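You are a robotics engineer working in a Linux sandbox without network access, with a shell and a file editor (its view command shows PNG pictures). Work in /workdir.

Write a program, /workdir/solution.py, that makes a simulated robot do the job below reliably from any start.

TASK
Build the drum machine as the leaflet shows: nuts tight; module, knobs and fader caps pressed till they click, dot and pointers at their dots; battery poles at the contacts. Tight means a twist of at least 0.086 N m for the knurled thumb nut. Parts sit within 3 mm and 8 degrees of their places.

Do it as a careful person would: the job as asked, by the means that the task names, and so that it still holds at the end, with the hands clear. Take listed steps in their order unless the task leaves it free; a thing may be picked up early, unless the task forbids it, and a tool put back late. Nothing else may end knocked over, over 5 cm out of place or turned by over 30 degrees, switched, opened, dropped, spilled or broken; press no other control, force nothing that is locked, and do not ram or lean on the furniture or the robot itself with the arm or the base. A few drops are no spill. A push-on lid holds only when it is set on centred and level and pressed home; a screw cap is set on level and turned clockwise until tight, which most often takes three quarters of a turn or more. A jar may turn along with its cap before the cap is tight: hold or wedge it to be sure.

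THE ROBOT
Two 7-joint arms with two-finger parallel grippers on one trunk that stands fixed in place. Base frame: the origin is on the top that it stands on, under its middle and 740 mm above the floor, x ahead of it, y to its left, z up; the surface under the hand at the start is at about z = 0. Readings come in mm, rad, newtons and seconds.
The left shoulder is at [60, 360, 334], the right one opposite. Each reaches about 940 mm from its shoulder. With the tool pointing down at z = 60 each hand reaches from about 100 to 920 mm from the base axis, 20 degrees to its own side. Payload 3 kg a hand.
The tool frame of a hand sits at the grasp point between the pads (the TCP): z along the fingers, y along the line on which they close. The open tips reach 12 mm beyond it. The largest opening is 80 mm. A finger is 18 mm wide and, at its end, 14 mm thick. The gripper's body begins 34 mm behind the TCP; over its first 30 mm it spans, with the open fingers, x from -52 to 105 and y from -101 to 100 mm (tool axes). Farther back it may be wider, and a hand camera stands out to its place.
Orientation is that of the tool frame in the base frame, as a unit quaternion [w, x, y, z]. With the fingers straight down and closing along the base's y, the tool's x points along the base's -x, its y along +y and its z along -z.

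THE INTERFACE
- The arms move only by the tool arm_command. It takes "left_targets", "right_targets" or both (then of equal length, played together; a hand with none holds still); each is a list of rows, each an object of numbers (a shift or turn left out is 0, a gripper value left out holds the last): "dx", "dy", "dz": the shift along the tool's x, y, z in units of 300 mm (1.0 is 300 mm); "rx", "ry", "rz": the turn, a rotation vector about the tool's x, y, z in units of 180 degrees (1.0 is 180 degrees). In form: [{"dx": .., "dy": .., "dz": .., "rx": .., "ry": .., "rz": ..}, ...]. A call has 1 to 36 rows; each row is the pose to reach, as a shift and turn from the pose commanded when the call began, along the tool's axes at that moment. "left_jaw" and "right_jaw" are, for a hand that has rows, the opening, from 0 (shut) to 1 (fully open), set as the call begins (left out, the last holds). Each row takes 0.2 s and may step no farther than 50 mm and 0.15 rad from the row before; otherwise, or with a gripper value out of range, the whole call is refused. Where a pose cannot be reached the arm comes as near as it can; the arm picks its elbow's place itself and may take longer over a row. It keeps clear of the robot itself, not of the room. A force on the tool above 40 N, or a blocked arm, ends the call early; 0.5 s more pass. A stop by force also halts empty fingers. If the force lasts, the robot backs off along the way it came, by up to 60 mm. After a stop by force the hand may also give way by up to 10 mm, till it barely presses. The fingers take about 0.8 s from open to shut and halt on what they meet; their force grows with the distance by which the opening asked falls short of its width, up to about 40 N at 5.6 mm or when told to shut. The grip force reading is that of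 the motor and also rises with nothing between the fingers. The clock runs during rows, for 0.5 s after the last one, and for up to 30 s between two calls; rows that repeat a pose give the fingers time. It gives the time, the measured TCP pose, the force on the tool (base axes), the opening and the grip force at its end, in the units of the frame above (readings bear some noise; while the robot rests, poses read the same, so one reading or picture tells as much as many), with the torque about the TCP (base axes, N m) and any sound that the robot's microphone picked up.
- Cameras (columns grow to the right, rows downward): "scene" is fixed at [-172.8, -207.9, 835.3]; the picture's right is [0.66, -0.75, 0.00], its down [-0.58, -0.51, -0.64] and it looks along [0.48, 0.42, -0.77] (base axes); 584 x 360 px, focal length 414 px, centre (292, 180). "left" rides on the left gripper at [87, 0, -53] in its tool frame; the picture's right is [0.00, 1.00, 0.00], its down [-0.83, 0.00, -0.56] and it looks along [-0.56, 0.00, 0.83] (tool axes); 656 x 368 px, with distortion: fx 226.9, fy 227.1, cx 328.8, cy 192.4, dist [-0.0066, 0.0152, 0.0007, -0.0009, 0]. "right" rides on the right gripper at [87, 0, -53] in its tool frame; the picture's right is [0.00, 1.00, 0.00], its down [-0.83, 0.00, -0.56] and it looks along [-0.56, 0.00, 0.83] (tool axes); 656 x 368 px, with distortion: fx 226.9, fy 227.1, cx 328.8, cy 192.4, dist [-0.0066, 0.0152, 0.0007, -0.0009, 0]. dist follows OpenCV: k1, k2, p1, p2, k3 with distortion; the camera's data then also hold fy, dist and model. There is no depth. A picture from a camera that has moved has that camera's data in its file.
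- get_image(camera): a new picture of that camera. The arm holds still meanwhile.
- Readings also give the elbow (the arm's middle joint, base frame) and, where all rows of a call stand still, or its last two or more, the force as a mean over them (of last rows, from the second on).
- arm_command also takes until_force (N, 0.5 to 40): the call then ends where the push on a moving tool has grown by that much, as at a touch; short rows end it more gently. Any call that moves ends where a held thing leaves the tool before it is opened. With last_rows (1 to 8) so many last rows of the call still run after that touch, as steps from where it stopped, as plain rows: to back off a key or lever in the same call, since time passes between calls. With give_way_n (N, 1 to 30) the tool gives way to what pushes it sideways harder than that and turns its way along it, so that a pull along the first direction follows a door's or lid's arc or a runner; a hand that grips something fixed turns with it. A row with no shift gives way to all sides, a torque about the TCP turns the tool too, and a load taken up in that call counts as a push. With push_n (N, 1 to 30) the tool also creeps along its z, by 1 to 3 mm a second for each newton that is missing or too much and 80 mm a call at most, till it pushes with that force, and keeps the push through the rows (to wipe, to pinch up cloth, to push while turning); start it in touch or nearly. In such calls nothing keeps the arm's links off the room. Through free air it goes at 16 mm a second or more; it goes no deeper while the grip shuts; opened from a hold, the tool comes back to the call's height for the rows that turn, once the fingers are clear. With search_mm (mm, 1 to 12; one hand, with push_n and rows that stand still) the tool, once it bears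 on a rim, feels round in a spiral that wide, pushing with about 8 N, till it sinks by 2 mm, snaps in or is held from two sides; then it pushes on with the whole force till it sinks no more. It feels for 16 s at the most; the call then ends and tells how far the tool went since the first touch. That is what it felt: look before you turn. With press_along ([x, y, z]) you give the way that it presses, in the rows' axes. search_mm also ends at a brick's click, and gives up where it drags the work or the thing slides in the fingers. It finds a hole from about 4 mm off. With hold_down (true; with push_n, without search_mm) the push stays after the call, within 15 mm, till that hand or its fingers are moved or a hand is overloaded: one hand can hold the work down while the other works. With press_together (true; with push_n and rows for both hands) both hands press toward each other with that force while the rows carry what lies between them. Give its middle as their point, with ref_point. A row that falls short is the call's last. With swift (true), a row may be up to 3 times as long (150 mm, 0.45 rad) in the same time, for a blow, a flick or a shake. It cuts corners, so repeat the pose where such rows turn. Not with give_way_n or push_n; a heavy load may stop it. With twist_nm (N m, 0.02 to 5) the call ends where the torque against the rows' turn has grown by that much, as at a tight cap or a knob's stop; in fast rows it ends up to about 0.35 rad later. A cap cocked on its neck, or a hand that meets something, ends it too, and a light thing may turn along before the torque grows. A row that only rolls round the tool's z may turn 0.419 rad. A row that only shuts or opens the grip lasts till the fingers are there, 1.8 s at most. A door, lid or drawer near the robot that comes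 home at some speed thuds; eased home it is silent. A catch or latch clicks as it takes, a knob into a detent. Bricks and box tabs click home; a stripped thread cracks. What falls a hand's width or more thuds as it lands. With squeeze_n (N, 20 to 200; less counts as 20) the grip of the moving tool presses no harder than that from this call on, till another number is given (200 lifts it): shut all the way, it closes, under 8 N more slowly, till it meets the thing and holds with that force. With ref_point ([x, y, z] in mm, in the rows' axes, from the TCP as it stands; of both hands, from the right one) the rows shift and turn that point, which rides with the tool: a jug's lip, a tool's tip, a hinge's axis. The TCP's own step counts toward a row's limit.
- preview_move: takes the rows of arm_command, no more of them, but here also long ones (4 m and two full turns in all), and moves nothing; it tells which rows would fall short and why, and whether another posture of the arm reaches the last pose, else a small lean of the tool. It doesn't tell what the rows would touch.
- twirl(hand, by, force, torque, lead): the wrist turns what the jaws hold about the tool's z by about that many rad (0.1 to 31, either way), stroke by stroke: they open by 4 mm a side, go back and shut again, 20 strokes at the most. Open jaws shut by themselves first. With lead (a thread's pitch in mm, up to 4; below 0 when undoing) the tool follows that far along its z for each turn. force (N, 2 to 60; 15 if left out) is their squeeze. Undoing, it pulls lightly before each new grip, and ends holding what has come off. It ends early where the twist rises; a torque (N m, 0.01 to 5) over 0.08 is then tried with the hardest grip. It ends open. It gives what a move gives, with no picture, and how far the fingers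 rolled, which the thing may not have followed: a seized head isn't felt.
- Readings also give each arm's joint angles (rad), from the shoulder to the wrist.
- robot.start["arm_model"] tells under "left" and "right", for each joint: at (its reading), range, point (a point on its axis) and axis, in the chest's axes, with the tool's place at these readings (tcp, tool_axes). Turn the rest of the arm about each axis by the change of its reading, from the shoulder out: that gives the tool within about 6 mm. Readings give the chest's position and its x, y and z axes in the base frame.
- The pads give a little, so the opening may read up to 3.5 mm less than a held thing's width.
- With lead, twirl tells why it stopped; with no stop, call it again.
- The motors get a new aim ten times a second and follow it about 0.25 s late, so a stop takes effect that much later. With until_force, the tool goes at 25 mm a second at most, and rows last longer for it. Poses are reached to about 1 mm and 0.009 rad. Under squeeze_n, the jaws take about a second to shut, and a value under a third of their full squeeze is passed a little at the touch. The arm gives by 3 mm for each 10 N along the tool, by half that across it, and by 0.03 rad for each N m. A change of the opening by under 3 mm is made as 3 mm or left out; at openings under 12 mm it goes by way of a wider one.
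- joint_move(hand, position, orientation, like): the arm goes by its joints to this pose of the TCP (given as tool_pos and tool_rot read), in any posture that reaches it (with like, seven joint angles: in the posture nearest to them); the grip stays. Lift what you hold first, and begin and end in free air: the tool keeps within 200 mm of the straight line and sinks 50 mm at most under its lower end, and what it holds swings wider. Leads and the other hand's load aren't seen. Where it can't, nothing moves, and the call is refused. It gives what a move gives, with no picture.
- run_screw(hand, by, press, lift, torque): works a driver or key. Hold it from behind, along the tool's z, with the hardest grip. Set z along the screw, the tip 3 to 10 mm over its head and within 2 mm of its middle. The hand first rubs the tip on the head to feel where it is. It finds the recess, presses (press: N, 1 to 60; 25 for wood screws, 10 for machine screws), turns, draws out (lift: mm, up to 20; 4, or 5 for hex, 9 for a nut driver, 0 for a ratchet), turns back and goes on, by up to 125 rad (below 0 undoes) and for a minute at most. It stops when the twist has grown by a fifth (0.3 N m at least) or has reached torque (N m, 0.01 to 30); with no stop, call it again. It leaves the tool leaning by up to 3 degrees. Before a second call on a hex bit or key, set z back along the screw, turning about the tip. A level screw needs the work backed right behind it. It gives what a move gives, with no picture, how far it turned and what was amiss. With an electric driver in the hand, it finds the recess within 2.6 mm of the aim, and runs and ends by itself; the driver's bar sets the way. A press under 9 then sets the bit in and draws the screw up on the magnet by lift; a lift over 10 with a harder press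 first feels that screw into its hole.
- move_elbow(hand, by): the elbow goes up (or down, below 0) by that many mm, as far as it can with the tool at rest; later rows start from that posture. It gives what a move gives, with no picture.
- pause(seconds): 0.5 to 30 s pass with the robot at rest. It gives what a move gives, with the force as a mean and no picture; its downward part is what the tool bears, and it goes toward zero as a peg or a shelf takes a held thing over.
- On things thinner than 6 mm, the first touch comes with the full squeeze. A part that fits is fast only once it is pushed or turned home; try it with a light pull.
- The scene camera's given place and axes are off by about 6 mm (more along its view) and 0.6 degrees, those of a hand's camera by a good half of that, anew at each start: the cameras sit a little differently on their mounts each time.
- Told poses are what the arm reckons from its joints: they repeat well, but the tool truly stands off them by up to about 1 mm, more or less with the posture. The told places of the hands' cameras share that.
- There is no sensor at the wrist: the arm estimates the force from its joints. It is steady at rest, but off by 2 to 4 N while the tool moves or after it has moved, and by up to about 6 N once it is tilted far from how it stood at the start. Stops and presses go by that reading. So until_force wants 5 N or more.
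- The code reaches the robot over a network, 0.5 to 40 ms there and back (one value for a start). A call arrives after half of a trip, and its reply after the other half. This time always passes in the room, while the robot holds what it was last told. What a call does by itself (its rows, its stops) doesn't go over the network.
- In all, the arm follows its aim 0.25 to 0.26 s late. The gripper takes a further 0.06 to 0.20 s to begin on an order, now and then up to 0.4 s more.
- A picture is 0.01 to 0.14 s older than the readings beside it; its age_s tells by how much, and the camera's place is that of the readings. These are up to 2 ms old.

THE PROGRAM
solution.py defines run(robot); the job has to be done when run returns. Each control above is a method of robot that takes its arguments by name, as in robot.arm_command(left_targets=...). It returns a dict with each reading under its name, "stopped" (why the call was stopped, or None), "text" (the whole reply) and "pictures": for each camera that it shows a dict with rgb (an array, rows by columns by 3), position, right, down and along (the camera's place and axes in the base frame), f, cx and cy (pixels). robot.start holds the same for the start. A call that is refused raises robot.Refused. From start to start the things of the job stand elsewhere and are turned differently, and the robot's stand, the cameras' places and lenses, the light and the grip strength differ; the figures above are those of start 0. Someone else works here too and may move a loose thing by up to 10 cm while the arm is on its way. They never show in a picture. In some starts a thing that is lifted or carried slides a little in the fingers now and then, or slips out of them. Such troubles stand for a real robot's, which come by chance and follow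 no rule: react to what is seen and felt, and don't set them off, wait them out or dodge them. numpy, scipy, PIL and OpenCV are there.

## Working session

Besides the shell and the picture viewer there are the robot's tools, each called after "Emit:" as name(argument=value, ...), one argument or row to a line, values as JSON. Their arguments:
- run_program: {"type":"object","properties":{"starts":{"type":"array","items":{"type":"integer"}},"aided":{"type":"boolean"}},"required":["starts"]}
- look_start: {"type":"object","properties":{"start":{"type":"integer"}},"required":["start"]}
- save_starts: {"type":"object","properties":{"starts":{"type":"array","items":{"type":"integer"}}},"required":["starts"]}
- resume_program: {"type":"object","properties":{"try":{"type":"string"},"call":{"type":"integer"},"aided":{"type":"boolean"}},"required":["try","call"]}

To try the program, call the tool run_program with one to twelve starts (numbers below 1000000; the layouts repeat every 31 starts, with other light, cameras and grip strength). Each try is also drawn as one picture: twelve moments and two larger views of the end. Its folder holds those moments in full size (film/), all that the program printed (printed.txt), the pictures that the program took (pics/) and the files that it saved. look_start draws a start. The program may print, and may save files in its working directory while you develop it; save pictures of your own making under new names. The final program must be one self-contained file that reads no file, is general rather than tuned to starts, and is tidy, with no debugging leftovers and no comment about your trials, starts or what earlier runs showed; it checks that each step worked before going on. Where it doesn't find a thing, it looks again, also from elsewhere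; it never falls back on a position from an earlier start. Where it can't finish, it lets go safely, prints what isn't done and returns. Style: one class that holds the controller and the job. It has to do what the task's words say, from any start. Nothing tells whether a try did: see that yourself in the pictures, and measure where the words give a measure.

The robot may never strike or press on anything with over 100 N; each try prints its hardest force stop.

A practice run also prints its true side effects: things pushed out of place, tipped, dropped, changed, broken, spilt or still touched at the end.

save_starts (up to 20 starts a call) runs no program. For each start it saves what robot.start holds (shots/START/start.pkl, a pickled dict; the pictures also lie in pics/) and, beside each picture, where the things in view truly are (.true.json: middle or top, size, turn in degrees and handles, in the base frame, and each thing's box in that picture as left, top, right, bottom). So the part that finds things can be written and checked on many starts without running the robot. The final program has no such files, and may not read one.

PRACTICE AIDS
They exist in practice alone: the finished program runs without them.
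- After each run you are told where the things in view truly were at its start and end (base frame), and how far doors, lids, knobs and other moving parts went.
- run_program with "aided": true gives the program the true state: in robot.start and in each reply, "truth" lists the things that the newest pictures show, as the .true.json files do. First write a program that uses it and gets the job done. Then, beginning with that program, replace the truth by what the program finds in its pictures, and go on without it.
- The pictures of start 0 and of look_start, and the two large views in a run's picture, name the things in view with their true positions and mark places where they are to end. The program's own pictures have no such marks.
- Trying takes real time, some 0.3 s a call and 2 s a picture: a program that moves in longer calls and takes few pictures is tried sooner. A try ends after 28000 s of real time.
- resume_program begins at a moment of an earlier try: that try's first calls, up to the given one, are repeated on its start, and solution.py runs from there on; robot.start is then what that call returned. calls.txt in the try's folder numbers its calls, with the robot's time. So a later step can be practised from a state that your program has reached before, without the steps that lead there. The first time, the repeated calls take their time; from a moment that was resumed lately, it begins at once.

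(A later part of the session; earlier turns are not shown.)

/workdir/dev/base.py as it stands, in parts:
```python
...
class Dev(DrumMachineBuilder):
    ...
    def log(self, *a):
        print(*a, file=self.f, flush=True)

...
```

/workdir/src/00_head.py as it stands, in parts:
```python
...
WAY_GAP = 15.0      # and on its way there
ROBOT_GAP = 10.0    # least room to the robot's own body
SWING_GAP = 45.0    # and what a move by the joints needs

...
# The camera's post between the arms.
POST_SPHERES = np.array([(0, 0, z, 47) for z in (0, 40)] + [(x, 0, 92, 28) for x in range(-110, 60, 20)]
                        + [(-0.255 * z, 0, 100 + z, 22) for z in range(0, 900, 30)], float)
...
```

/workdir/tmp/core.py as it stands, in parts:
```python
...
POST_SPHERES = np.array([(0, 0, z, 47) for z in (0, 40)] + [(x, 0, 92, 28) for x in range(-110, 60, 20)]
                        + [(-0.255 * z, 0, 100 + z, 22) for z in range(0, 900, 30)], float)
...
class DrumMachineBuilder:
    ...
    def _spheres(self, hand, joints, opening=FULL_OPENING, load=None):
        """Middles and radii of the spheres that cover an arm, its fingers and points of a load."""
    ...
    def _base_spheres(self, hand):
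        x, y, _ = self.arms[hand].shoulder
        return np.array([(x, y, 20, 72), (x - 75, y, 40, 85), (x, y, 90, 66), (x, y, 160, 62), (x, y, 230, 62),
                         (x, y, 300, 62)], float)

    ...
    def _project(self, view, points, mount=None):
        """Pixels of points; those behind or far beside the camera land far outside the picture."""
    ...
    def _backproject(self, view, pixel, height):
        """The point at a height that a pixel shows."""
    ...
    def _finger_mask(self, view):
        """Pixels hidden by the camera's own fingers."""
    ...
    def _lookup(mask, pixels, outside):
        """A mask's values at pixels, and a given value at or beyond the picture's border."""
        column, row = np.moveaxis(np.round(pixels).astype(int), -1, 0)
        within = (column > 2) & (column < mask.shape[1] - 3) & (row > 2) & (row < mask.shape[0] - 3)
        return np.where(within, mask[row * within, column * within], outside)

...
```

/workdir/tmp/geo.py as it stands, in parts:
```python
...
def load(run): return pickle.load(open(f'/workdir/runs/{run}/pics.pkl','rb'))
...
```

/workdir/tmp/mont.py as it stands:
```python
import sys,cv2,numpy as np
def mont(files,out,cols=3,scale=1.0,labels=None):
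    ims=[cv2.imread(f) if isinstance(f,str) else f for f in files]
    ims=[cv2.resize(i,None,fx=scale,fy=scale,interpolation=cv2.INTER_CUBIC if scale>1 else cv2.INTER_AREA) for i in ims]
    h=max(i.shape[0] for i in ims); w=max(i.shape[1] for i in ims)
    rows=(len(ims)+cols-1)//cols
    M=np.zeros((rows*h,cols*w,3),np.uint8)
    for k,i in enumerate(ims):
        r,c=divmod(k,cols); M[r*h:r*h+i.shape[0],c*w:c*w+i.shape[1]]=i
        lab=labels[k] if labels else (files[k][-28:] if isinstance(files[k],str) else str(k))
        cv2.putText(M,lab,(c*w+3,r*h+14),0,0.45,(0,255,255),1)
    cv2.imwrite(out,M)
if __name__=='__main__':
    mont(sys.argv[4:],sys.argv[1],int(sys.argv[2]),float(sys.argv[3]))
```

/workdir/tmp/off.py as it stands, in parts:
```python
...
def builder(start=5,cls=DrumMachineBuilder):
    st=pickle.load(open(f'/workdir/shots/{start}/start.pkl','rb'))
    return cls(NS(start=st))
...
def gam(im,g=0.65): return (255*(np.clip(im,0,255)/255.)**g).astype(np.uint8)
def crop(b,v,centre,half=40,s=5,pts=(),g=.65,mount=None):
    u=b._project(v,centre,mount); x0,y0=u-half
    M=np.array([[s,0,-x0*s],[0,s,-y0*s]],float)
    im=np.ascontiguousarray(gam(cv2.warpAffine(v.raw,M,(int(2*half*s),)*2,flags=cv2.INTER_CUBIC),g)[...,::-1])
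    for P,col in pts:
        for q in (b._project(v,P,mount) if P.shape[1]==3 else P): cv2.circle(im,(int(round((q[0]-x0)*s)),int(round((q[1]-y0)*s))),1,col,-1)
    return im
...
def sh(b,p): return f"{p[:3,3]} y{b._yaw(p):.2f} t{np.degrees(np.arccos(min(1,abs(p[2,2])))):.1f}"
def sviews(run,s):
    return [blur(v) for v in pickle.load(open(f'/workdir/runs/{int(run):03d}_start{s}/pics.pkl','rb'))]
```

```bash
cd /workdir/tmp && cat > t19.py <<'E'
from off import *
b=builder(5)
out=pickle.load(open('../runs/026_start5/pv.pkl','rb'))
rows=[]
for pose,q,qr,text in out:
    m,r=b._spheres('left',q); m=m[0]
    th,sz=b._spheres('right',qr)
    groups={'arm':np.c_[th[0],sz],'base':b._base_spheres('right'),'post':POST_SPHERES}
    best=min(((np.linalg.norm(m[i]-o[:3])-r[i]-o[3],i,g,j) for g,O in groups.items() for j,o in enumerate(O) for i in range(len(m))))
    v='ARM' if 'other arm' in text else 'BODY' if 'body' in text else 'ok' if 'every row is in' in text else '?'
    rows.append((best[2],round(best[0]),v,best[1],best[3],sh(b,pose),q.round(1)[[2,4,6]],text.split('short by')[-1][:22] if v!='ok' else ''))
for r in sorted(rows,key=lambda r:r[:2]):
    if r[1]>-12 and (r[1]<32 or r[2]!='ok') and r[2]!='?': print(*r)
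E
python3 t19.py
```

```text
arm -11 BODY 11 0 [ 189.92 -359.13   55.  ] y-144.85 t0.0 [ 0.  -0.   1.1]  101.0 mm and 0.279 ra
arm -10 ARM 11 0 [ 181.01 -335.36  120.  ] y-128.21 t0.0 [ 0.  -0.   0.8]  47.0 mm and 0.105 rad
arm -8 ARM 11 0 [ 200.79 -401.57   55.  ] y125.13 t0.0 [-0.   0.   2.7]  149.0 mm and 0.733 ra
arm 5 ARM 10 0 [ 229.81 -424.29  120.  ] y-45.33 t0.0 [ 0.  -0.  -0.6]  178.0 mm and 0.175 ra
arm 7 BODY 11 1 [  83.12 -243.75  120.  ] y-68.24 t0.0 [ 0.  -0.  -0.3]  19.0 mm and 0.017 rad
arm 7 ARM 11 0 [ 211.32 -429.07   55.  ] y26.11 t0.0 [ 0.  -0.  -1.8]  154.0 mm and 0.384 ra
arm 17 ARM 11 0 [ 208.89 -407.01   20.  ] y141.02 t0.0 [ 0.  -0.   2.4]  155.0 mm and 0.681 ra
arm 23 ARM 11 0 [ 233.49 -399.21   55.  ] y142.15 t0.0 [ 0.  -0.   2.5]  104.0 mm and 0.471 ra
arm 24 ARM 11 0 [ 237.53 -384.87  120.  ] y149.85 t0.0 [-0.   0.   2.3]  87.0 mm and 0.401 rad
arm 26 ok 11 0 [ 188.7  -291.91  120.  ] y-164.18 t0.0 [-0.   0.   1.5] 
arm 31 ok 11 0 [ 194.54 -290.13  120.  ] y-142.24 t0.0 [ 0.  -0.   1.1] 
base -11 ARM 19 3 [ 150.48 -239.27  120.  ] y-27.56 t0.0 [ 0.  -0.  -0.9]  25.0 mm and 0.035 rad
base -10 BODY 25 2 [ 185.59 -372.67   20.  ] y-42.79 t0.0 [-0.   0.  -0.7]  186.0 mm and 0.192 ra
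base -9 ARM 19 3 [  80.3  -205.88  120.  ] y-11.06 t0.0 [ 0.  -0.  -1.3]  18.0 mm and 0.035 rad
base -8 BODY 18 2 [ 105.18 -238.68   20.  ] y117.23 t0.0 [ 0.  -0.   2.7]  112.0 mm and 0.681 ra
base -3 ARM 14 3 [ 203.77 -322.05  120.  ] y-52.24 t0.0 [-0.   0.  -0.5]  63.0 mm and 0.07 rad;
base -3 BODY 21 2 [ 208.83 -311.31   55.  ] y125.69 t0.0 [ 0.  -0.   2.7]  104.0 mm and 0.593 ra
base -1 ARM 18 3 [  39.9 -226.2  120. ] y-133.94 t0.0 [-0.   0.   0.7]  26.0 mm and 0.07 rad;
base 0 BODY 21 2 [ 221.62 -324.23   55.  ] y111.42 t0.0 [ 0. -0.  3.]  102.0 mm and 0.559 ra
base 4 BODY 25 2 [ 230.86 -364.86   55.  ] y-16.46 t0.0 [-0.   0.  -1.1]  65.0 mm and 0.105 rad
base 5 BODY 14 3 [ 129.74 -238.54  120.  ] y8.85 t0.0 [-0.   0.  -1.6]  24.0 mm and 0.07 rad;
base 6 BODY 18 2 [ 123.03 -230.4    20.  ] y-163.23 t0.0 [-0.   0.   1.4]  44.0 mm and 0.157 rad
base 7 ARM 25 2 [ 232.14 -387.26   55.  ] y-24.56 t0.0 [-0.   0.  -0.9]  70.0 mm and 0.105 rad
base 8 BODY 21 2 [ 146.18 -210.92   55.  ] y162.50 t0.0 [-0.  0.  2.]  45.0 mm and 0.227 rad
base 8 BODY 18 2 [  96.78 -232.76   55.  ] y-147.22 t0.0 [ 0.  -0.   1.1]  33.0 mm and 0.105 rad
base 9 ok 21 3 [ 208.58 -273.71  120.  ] y127.33 t0.0 [ 0.  -0.   2.7] 
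base 11 BODY 14 2 [ 213.57 -292.25   20.  ] y-39.05 t0.0 [ 0.  -0.  -0.7]  86.0 mm and 0.087 rad
base 12 BODY 21 2 [ 163.44 -214.38   55.  ] y152.93 t0.0 [ 0.  -0.   2.2]  42.0 mm and 0.227 rad
base 16 ARM 18 2 [ 235.45 -401.73   20.  ] y94.96 t0.0 [ 0.  -0.   3.3]  128.0 mm and 0.559 ra
base 16 BODY 19 2 [ 228.16 -290.07   55.  ] y-57.47 t0.0 [-0.   0.  -0.3]  62.0 mm and 0.07 rad;
base 18 ok 25 3 [ 233.6  -292.05  120.  ] y10.21 t0.0 [-0.   0.  -1.5] 
base 18 ok 25 3 [ 249.87 -369.42  120.  ] y-2.92 t0.0 [ 0.  -0.  -1.3] 
base 19 BODY 18 2 [ 231.15 -295.26   20.  ] y92.82 t0.0 [-0.   0.   3.3]  58.0 mm and 0.297 rad
base 24 ok 25 3 [ 219.2  -255.43  120.  ] y18.73 t0.0 [ 0.  -0.  -1.6] 
base 25 ok 19 3 [ 219.95 -267.14  120.  ] y-45.72 t0.0 [ 0.  -0.  -0.5] 
base 26 ok 18 1 [  15.23 -175.39   20.  ] y135.08 t0.0 [-0.   0.   2.3] 
base 29 ok 14 2 [ 154.01 -234.77   55.  ] y-86.97 t0.0 [-0.   0.   0.1] 
base 31 BODY 18 2 [ 206.81 -223.89   20.  ] y140.12 t0.0 [ 0.  -0.   2.5]  13.0 mm and 0.07 rad;
base 37 BODY 18 2 [ 262.53 -318.6    20.  ] y102.15 t0.0 [ 0.  -0.   3.2]  81.0 mm and 0.401 rad
base 47 BODY 21 3 [ 257.3  -286.36  120.  ] y117.82 t0.0 [-0.   0.   2.9]  91.0 mm and 0.576 rad
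base 57 BODY 25 3 [  77.93 -135.56  120.  ] y98.50 t0.0 [-0.  0.  3.]  71.0 mm and 0.506 rad
post -11 BODY 10 15 [  19.17 -110.96   20.  ] y-141.44 t0.0 [-0.   0.   0.8]  173.0 mm and 0.559 ra
post -11 ok 14 10 [111.01 -43.14  55.  ] y-156.76 t0.0 [-0.   0.   1.3] 
post -10 ok 25 10 [152.39 -75.12  20.  ] y-27.09 t0.0 [-0.   0.  -0.9] 
post -7 BODY 10 16 [  18.79 -100.01   55.  ] y-46.77 t0.0 [ 0.  -0.  -0.8]  142.0 mm and 0.192 ra
post -4 ok 25 10 [129.33 -86.52  55.  ] y-34.26 t0.0 [ 0.  -0.  -0.8] 
post -4 BODY 7 24 [   1.27 -181.46  120.  ] y27.22 t0.0 [ 0.6 -0.4 -1.9]  75.0 mm and 0.262 rad
post -2 ok 30 9 [ 45.61 -19.59 120.  ] y-161.15 t0.0 [0.  0.  1.2] 
post -2 ok 24 14 [ 50.42 -13.56 120.  ] y-42.30 t0.0 [-0.  -0.  -0.9] 
post -2 ok 31 10 [ 98.14  -2.02 120.  ] y-57.19 t0.0 [ 0.1  0.  -0.5] 
post 6 ok 9 18 [102.84  88.72 120.  ] y-101.58 t0.0 [-1.1 -2.6  2.9] 
post 8 ok 31 10 [100.7 -43.  120. ] y-92.43 t0.0 [ 0.  -0.   0.1] 
post 10 ok 30 10 [ 93.03 -67.1  120.  ] y-173.44 t0.0 [ 0.1 -0.   1.5] 
post 11 BODY 10 15 [  22.82 -148.26   20.  ] y-7.94 t0.0 [ 0.  -0.  -1.5]  72.0 mm and 0.157 rad
post 12 ok 18 10 [154.54   2.29  20.  ] y134.24 t0.0 [-0.   0.   2.6] 
post 13 ok 25 10 [177.85  48.94  20.  ] y-0.96 t0.0 [ 0.   0.  -1.2] 
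post 14 ok 23 10 [105.45  69.83  55.  ] y-138.51 t0.0 [-0.8  1.   0.3] 
post 15 ok 26 10 [ 64.31  40.93 120.  ] y-134.69 t0.0 [-0.  -0.   0.8] 
post 19 ok 23 10 [121.33  51.75  55.  ] y-112.83 t0.0 [ 0.  -0.   0.6] 
post 20 ok 14 10 [125.97 129.77  20.  ] y-37.19 t0.0 [ 0.  -1.9  0.9] 
post 23 ok 14 10 [176.98  54.99  55.  ] y-42.72 t0.0 [ 0.  -0.  -0.5] 
post 23 ok 25 10 [183.69 -82.7   55.  ] y-36.53 t0.0 [ 0.  -0.  -0.7] 
post 29 ok 31 10 [100.32 -48.86 120.  ] y-70.76 t0.0 [ 0.  -0.  -0.2] 
post 67 BODY 21 10 [190.32 -47.39 120.  ] y98.51 t0.0 [ 0.  -0.   3.3]  14.0 mm and 0.122 rad
```

```bash
cd /workdir && grep -B2 -A2 -h "REFUSED" runs/0*/log.txt | cut -c1-330 | head -40; grep -n "340" dev/e*.py | head
```

```text
  final [ 0.22  0.14  0.    0.    0.   -0.27]
  #65 arm_c l {'left_targets': 2} -> [246.2  75.6 139.2] y-90.2 t0.3 F[0.3, 0.1, 0.6] T[-0.01, 0.03, 0.12] w59.8 g0.0 q[-1.01 -0.21  0.02  2.92  0.    0.43  0.58] t169 r1.0  
   REFUSED joint_move {} joint_move was refused: it found no way there; nothing moved
  #66 arm_c l {'left_targets': 2, 'left_jaw': 80.0} -> [245.9  75.3 199.4] y-90.0 t0.2 F[0.6, -1.1, 0.1] T[-0.05, 0.06, 0.09] w79.8 g0.1 q[-1.   -0.41  0.01  2.88  0.    0.67  0.58] t170 r1.3  
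  #67 pic 21 left lost
--
PREVIEW 153 -231 -225 22 {'stopped': None, 'text': "left hand would fall short: row 1 (row 1: the arm would meet the robot's body; short by 45.0 mm and 0.628 rad; no clear posture reaches the last pose from here)", 'left hand would fall short': "row 1 (row 1: the arm would meet the robot's body; short by 45.0 mm and 0.628 rad; n
PREVIEW 170 -210 -225 22 {'stopped': None, 'text': "left hand would fall short: row 1 (row 1: the arm would meet the robot's body; short by 28.0 mm and 0.436 rad; no clear posture reaches the last pose from here; it does with the tool turned by [-0.524, 0.0, 0.0] rad about the base axes)", 'left hand would fall short': "row 1 (r
   REFUSED joint_move {} joint_move was refused: it found no way there; nothing moved
  #21 joint l {} -> [270.1  32.2 110.1] y-0.3 t0.1 F[0.6, 0.0, 1.7] T[-0.28, 0.02, 0.15] w59.8 g0.1 q[-1.02  0.02  0.02  2.76 -0.    0.35 -0.99] t189 r2.7  
  #22 pic 6 left pads
--
  #10 pic 3 right calib
CAL right [310.41  30.39   0.  ] y-90.4 t0.0 [-1.3472494754865096, 0.7624802987014693, -2.928377782120329, 0.2704386275685849, 0.032709333979044755, 0.026090871849447018] 0.8553921568627451
   REFUSED joint_move {} joint_move was refused: it found no way there; nothing moved
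Traceback (most recent call last):
  File "solution.py", line 215, in _call
--
[ 0.96  0.06  0.01  2.48 -0.    0.61 -0.6 ] [ 1.24  0.85  0.02  1.31 -0.02  0.98 -1.27] [ 1.   -0.45 -0.04  2.35 -0.02  1.24  0.03]
  #1 joint r {} -> [400.1 300.6 130.5] y145.1 t0.1 F[0.5, -0.3, -1.8] T[-0.02, -0.02, -0.02] w80.0 g0.0 q[ 1.05  0.84  0.06  1.32 -0.05  0.98 -1.41] t214 r2.9  
   REFUSED joint_move {} joint_move was refused: it found no way there; nothing moved
   REFUSED joint_move {} joint_move was refused: it found no way there; nothing moved
   REFUSED joint_move {} joint_move was refused: it found no way there; nothing moved
  #2 pic 0 scene near
real time 7 cpu 0 calls 2
--
  #20 pic 6 right nut
   TRUTH [([234.0, -61.0, 50.0], -38.0, [44.0, 56.0])]
   REFUSED arm_command {'right_targets': 9, 'right_jaw': 26.0} arm_command was refused: row 2 steps farther than a row can; nothing moved
Traceback (most recent call last):
  File "solution.py", line 216, in _call
--
  #17 joint l {} -> [568.6 540.5 376.1] y9.4 t34.9 F[-6.5, -1.0, 6.3] T[0.08, -0.6, 0.28] w80.1 g0.1 q[0.29 0.37 0.03 1.42 0.07 1.96 0.16] t14 r2.0 STOP stopped (left hand): the arm was blocked (hand on something outside); the commanded pose is now the measured one the left wrist leant on something, up to 431 N | hardest press o
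  #18 pic 9 left survey
   REFUSED joint_move {} joint_move was refused: it found no way there; nothing moved
  #19 joint l {} -> [555.2 536.7 375.9] y9.1 t35.0 F[-1.1, 0.6, 1.8] T[-0.03, 0.03, 0.21] w80.1 g0.0 q[0.29 0.32 0.03 1.49 0.07 1.93 0.17] t15 r1.2 STOP stopped (left hand): the arm was blocked; the commanded pose is now the measured one the left wrist leant on something, up to 52 N | hardest press of base, trunk or arm so far: 
  #20 pic 10 left survey
--
  #17 joint l {} -> [586.  545.9 360.5] y8.7 t29.9 F[-1.7, 0.8, -0.6] T[-0.04, -0.07, 0.07] w80.1 g0.0 q[0.31 0.37 0.   1.45 0.07 1.84 0.16] t13 r1.8 STOP stopped (left hand): the force on the tool passed its limit at 40 N (the readings are from after the stop); the commanded pose is now the measured one the left wrist leant on 
  #18 pic 9 left survey
dev/e6.py:12:        for x, y in [(400, 300), (340, 340), (310, 348), (291.6, 348)]:
```

```bash
cd /workdir && cat dev/e6.py; for d in runs/01[3-7]*; do echo $d; grep -c . $d/log.txt; done; cut -c1-250 $(grep -l "400.1 300.6" runs/*/log.txt); grep -h "joint l" runs/01[2-5]_start5/log.txt | tail -2 | cut -c1-250
```

```text
class E(X):
    def main(self):
        h = 'right'
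        for z in (130, 60, 17):
            for yaw in (145, -35):
                self.preview(h, self._down(291.6, 348, z, yaw))
        pose = self._down(291.6, 348, 130, 145)
        qs = self._solve(h, pose); cost = self._strain(h, qs) + 0.05 * np.abs(qs - self._joints(h)).sum(1)
        self.log(self._joints(h), qs[cost.argmin()], self._joints('left'))
        for x, y in [(400, 300), (340, 340), (310, 348), (291.6, 348)]:
            try:
                self.go(h, self._down(x, y, 130, 145))
            except self.Trouble:
                pass
        self.pic('scene', 'near')


JOB = E
runs/013_start5
123
runs/014_start5
50
runs/015_start5
42
runs/016_start5
13
runs/017_start5
42
PREVIEW right [291.6 348.  130. ] y145.0 t0.0  the arm would meet the other arm; short by 23.0 mm and 0.07 rad; no clear posture reaches the last pose from here; it does with the tool turned by [0.209, -0.157, 0.0] rad about the base axes) 0.5
PREVIEW right [291.6 348.  130. ] y-35.0 t0.0  the arm would meet the other arm; short by 36.0 mm and 0.244 rad; no clear posture reaches the last pose from here; it does with the tool turned by [0.297, 0.436, 0.0] rad about the base axes) 0.7
PREVIEW right [291.6 348.   60. ] y145.0 t0.0 every row is in reach 0.6
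PREVIEW right [291.6 348.   60. ] y-35.0 t0.0  the arm would meet the other arm; short by 7.0 mm and 0.035 rad; no clear posture reaches the last pose from here; it does with the tool turned by [0.157, 0.209, 0.0] rad about the base axes) 0.6
PREVIEW right [291.6 348.   17. ] y145.0 t0.0 every row is in reach 0.2
PREVIEW right [291.6 348.   17. ] y-35.0 t0.0 every row is in reach 0.6
[ 0.96  0.06  0.01  2.48 -0.    0.61 -0.6 ] [ 1.24  0.85  0.02  1.31 -0.02  0.98 -1.27] [ 1.   -0.45 -0.04  2.35 -0.02  1.24  0.03]
  #1 joint r {} -> [400.1 300.6 130.5] y145.1 t0.1 F[0.5, -0.3, -1.8] T[-0.02, -0.02, -0.02] w80.0 g0.0 q[ 1.05  0.84  0.06  1.32 -0.05  0.98 -1.41] t214 r2.9  
   REFUSED joint_move {} joint_move was refused: it found no way there; nothing moved
   REFUSED joint_move {} joint_move was refused: it found no way there; nothing moved
   REFUSED joint_move {} joint_move was refused: it found no way there; nothing moved
  #2 pic 0 scene near
real time 7 cpu 0 calls 2
  #25 joint l {} -> [269.8  31.9 109.4] y179.4 t0.1 F[0.5, -0.9, 2.4] T[-0.07, -0.04, 0.13] w59.8 g0.1 q[-0.88  0.03 -0.12  2.76  0.01  0.36  2.15] t194 r1.8  
  #1 joint l {} -> [299.4 700.2 400.3] y54.3 t0.3 F[0.7, -1.4, 0.5] T[0.06, -0.15, 0.12] w59.8 g0.0 q[ 1.   -0.44 -0.04  2.35 -0.02  1.24  0.03] t198 r3.5  
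```

```bash
cd /workdir && python3 - <<'E'
h=open('src/00_head.py').read()
h=h.replace("ROBOT_GAP = 10.0 ","ROBOT_GAP = 20.0 ").replace("SWING_GAP = 45.0","SWING_GAP = 55.0")
h=h.replace("[(0, 0, z, 47) for z in (0, 40)] + [(x, 0, 92, 28)","[(0, 0, z, 38) for z in (0, 40)] + [(x, 0, 92, 18)")
open('src/00_head.py','w').write(h)
E
cd tmp; cat > m4.py <<'E'
from off import *
# m4.py RUN START cols scale idx...
V=sviews(sys.argv[1],int(sys.argv[2])); cols=int(sys.argv[3]); sc=float(sys.argv[4]); idx=[int(a) for a in sys.argv[5:]]
mont([np.ascontiguousarray(gam(V[k].raw,.85)[::-1,::-1,::-1] if V[k].camera!='scene' else V[k].raw[...,::-1]) for k in idx],'/workdir/tmp/a.png',cols,sc,[f"{k} {V[k].camera} {V[k].tag}" for k in idx])
E
python3 m4.py 26 17 2 1 0 1 2 3 4 5
```

```text
(no output)
```

View /workdir/tmp/a.png

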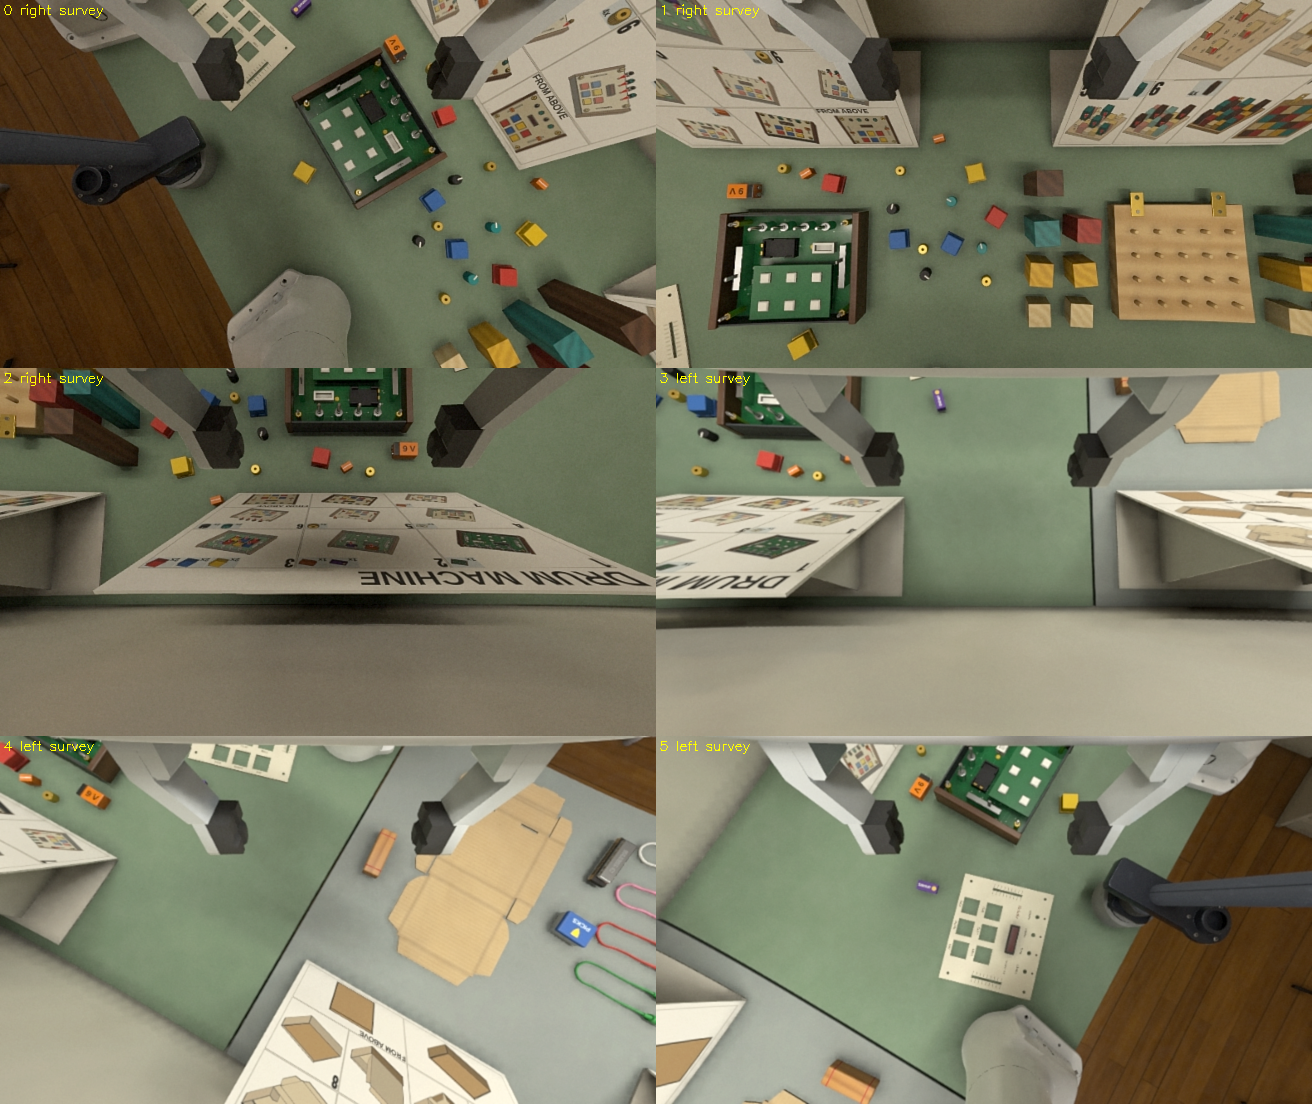

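```bash
cd /workdir
cd tmp; cat > t20.py <<'E'
from off import *
b=builder(5)
def chroma(rgb):
    l=np.log(rgb+6); return np.stack([l[...,0]-l[...,1],l[...,2]-l[...,1],l.mean(-1)],-1)
tiles=[];pts={}
for run,S in ((25,range(12)),(26,(0,5,8,17))):
  for s in S:
    V=[v for v in sviews(run,s) if v.tag=='survey' and v.camera!='scene']
    for v in V:
        c=chroma(v.rgb); g=(c[...,0]<0.0)&(c[...,1]<-0.12)&(c[...,0]>-0.35)
        t=np.median(c[g],0)
        if run==26: print(s,v.camera,t,g.mean().round(2),np.percentile(c[g]-t,[5,95],axis=0).T.ravel())
        fm=b._finger_mask(v)
        for th in v.truth or []:
            if max(th['size'])>60: continue
            p=np.array([*th['centre'][:2],th['foot_top_z'][1]-3]); u=b._project(v,p)
            if b._lookup(fm,u,True) or np.hypot(*(p[:2]-v.centre[:2]))>330: continue
            x,y=np.round(u).astype(int); patch=(c[y-2:y+3,x-2:x+3]-t).reshape(-1,3)
            pts.setdefault(th['name'],[]).append(np.median(patch,0))
for k,p in pts.items(): print(k,len(p),np.percentile(p,[10,50,90],axis=0).T.round(2).tolist())
E
python3 t20.py
```

```text
0 right [-0.12 -0.3   4.59] 0.37 [-0.03  0.05 -0.05  0.04 -0.44  0.19]
0 right [-0.12 -0.3   4.41] 0.52 [-0.02  0.04 -0.04  0.04 -0.32  0.33]
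0 right [-0.12 -0.29  4.55] 0.28 [-0.03  0.09 -0.09  0.05 -1.33  0.16]
0 left [-0.12 -0.29  4.71] 0.32 [-0.02  0.1  -0.02  0.09 -0.89  0.09]
0 left [-0.12 -0.29  4.69] 0.53 [-0.02  0.11 -0.02  0.16 -0.36  0.24]
0 left [-0.11 -0.3   4.55] 0.41 [-0.03  0.06 -0.05  0.06 -0.42  0.18]
5 right [-0.1  -0.29  4.51] 0.4 [-0.02  0.04 -0.03  0.04 -0.43  0.19]
5 right [-0.1  -0.29  4.52] 0.45 [-0.03  0.04 -0.04  0.03 -0.49  0.21]
5 right [-0.09 -0.28  4.61] 0.29 [-0.02  0.05 -0.05  0.03 -1.04  0.13]
5 left [-0.07 -0.31  4.53] 0.27 [-0.02  0.03 -0.04  0.03 -0.62  0.11]
5 left [-0.07 -0.32  4.42] 0.3 [-0.02  0.03 -0.03  0.03 -0.29  0.1 ]
5 left [-0.07 -0.32  4.45] 0.42 [-0.03  0.03 -0.04  0.04 -0.46  0.17]
8 right [-0.09 -0.27  4.39] 0.42 [-0.03  0.04 -0.04  0.04 -0.44  0.2 ]
8 right [-0.09 -0.27  4.52] 0.46 [-0.03  0.03 -0.04  0.03 -0.55  0.14]
8 right [-0.09 -0.26  4.52] 0.3 [-0.02  0.05 -0.03  0.03 -0.88  0.11]
8 left [-0.12 -0.24  4.51] 0.26 [-0.02  0.07 -0.03  0.03 -1.06  0.11]
8 left [-0.12 -0.25  4.56] 0.24 [-0.01  0.05 -0.02  0.03 -0.38  0.09]
8 left [-0.12 -0.25  4.52] 0.38 [-0.02  0.04 -0.02  0.04 -0.51  0.23]
17 right [-0.1  -0.29  4.4 ] 0.41 [-0.03  0.04 -0.03  0.04 -0.41  0.18]
17 right [-0.1  -0.29  4.43] 0.47 [-0.03  0.04 -0.05  0.04 -0.54  0.17]
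17 right [-0.1  -0.29  4.43] 0.29 [-0.02  0.06 -0.05  0.03 -0.93  0.13]
17 left [-0.13 -0.25  4.74] 0.28 [-0.02  0.11 -0.03  0.07 -1.03  0.11]
17 left [-0.14 -0.25  4.76] 0.26 [-0.01  0.1  -0.02  0.07 -0.36  0.1 ]
17 left [-0.14 -0.25  4.76] 0.38 [-0.01  0.09 -0.02  0.06 -0.5   0.17]
square battery 44 [[0.38, 0.66, 0.78], [-1.01, -0.34, 0.06], [-0.33, 0.05, 0.69]]
sound module 46 [[0.25, 0.28, 0.32], [0.45, 0.52, 0.59], [-0.05, 0.29, 0.4]]
red drum pad 76 [[1.1, 1.15, 1.22], [0.05, 0.07, 0.1], [-0.25, -0.13, -0.04]]
blue drum pad 69 [[-0.34, -0.29, -0.26], [0.68, 0.71, 0.73], [-0.1, 0.0, 0.09]]
yellow drum pad 69 [[0.32, 0.33, 0.35], [-1.25, -1.09, -0.98], [0.07, 0.2, 0.31]]
knurled thumb nut 168 [[0.12, 0.26, 0.31], [-0.55, -0.43, -0.2], [0.01, 0.38, 0.65]]
black pointer knob 58 [[0.09, 0.14, 0.16], [0.07, 0.16, 0.18], [-0.72, -0.41, -0.01]]
teal pointer knob 58 [[-0.54, -0.39, -0.21], [0.15, 0.18, 0.19], [-0.16, 0.07, 0.24]]
```

```bash
cd /workdir/tmp; cat > t21.py <<'E'
from off import *
b=builder(5)
def chroma(rgb):
    l=np.log(rgb+6); return np.stack([l[...,0]-l[...,1],l[...,2]-l[...,1],l.mean(-1)],-1)
import collections
F=collections.defaultdict(list); tiles=collections.defaultdict(list)
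for run,S in ((25,range(12)),(26,(0,5,8,17))):
  for s in S:
    V=[v for v in sviews(run,s) if v.tag=='survey' and v.camera!='scene']
    TT=[t for v in sviews(run,s) for t in (v.truth or [])]
    for v in V:
        c=chroma(v.rgb); g=(c[...,0]<-0.04)&(c[...,1]<-0.18)&(c[...,0]>-0.25)
        t=np.median(c[g],0); c=c-t
        sat=np.hypot(c[...,0],c[...,1]); tab=(sat<0.09)
        n,lab,st,cen=cv2.connectedComponentsWithStats((~tab).astype(np.uint8))
        for k in range(1,n):
            if not 25<st[k,4]<900: continue
            p=b._backproject(v,cen[k],8)
            near=[t for t in TT if max(t['size'])<60 and np.hypot(*(np.array(t['centre'][:2])-p[:2]))<10]
            m=(lab==k)&(sat>0.3)
            if not near:
                if m.sum()>15 and -60<np.degrees(np.arctan2(*np.median(c[m],0)[1::-1]))<-20 and st[k,4]<150: name='cap?'
                else: continue
            else: name=near[0]['name']
            if 'black' in name: m=(lab==k)&(c[...,2]<-0.4)
            if m.sum()<3: continue
            q=np.median(c[m],0)
            F[name].append([np.degrees(np.arctan2(q[1],q[0])),np.hypot(q[0],q[1]),q[2],m.sum()/st[k,4]])
            if len(tiles[name])<16 and np.random.rand()<.4: tiles[name].append(crop(b,v,p,14,3.5,g=.85))
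for k,p in F.items(): print(k,len(p),np.percentile(p,[0,10,50,90,100],axis=0).T.round(2).tolist())
mont([t for k in tiles for t in (tiles[k]+[np.zeros((98,98,3),np.uint8)]*16)[:16]],'a.png',16,1,['']*400)
E
python3 t21.py
```

```text
sound module 71 [[58.92, 59.59, 60.68, 61.53, 61.88], [0.55, 0.57, 0.61, 0.73, 0.77], [-0.21, -0.13, -0.06, 0.11, 0.14], [0.68, 0.7, 0.74, 0.78, 0.8]]
knurled thumb nut 215 [[-73.01, -66.77, -60.36, -57.49, -55.66], [0.32, 0.38, 0.5, 0.6, 0.75], [-0.84, -0.2, 0.11, 0.37, 0.72], [0.06, 0.28, 0.7, 0.75, 0.79]]
red drum pad 98 [[-0.12, 0.82, 1.8, 3.89, 4.64], [1.04, 1.05, 1.12, 1.18, 1.21], [-0.75, -0.32, -0.16, -0.07, 0.01], [0.78, 0.79, 0.82, 0.84, 0.88]]
blue drum pad 90 [[109.32, 110.2, 114.37, 117.07, 117.94], [0.69, 0.71, 0.75, 0.79, 0.82], [-0.54, -0.22, -0.08, 0.04, 0.1], [0.72, 0.74, 0.78, 0.81, 0.85]]
yellow drum pad 87 [[-75.01, -73.71, -71.85, -69.83, -68.8], [0.87, 0.93, 1.03, 1.17, 1.29], [-0.11, -0.02, 0.13, 0.26, 0.31], [0.79, 0.8, 0.84, 0.86, 0.9]]
teal pointer knob 61 [[153.18, 154.37, 160.67, 167.65, 172.04], [0.38, 0.4, 0.5, 0.66, 0.96], [-1.06, -0.29, -0.05, 0.11, 0.14], [0.41, 0.46, 0.55, 0.66, 0.73]]
black pointer knob 72 [[15.22, 30.16, 41.66, 50.2, 54.5], [0.1, 0.13, 0.15, 0.18, 0.21], [-1.34, -0.97, -0.66, -0.5, -0.46], [0.33, 0.52, 0.72, 0.81, 0.85]]
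cap? 24 [[-59.21, -58.56, -28.0, -20.66, -20.04], [0.36, 0.4, 0.52, 0.58, 0.85], [-1.58, -1.34, 0.06, 0.23, 0.25], [0.25, 0.41, 0.69, 0.72, 0.76]]
square battery 68 [[-50.4, -45.71, -34.62, -5.31, 5.23], [0.36, 0.44, 0.81, 1.04, 1.18], [-0.55, -0.4, -0.08, 0.43, 0.6], [0.63, 0.68, 0.75, 0.81, 0.86]]
```

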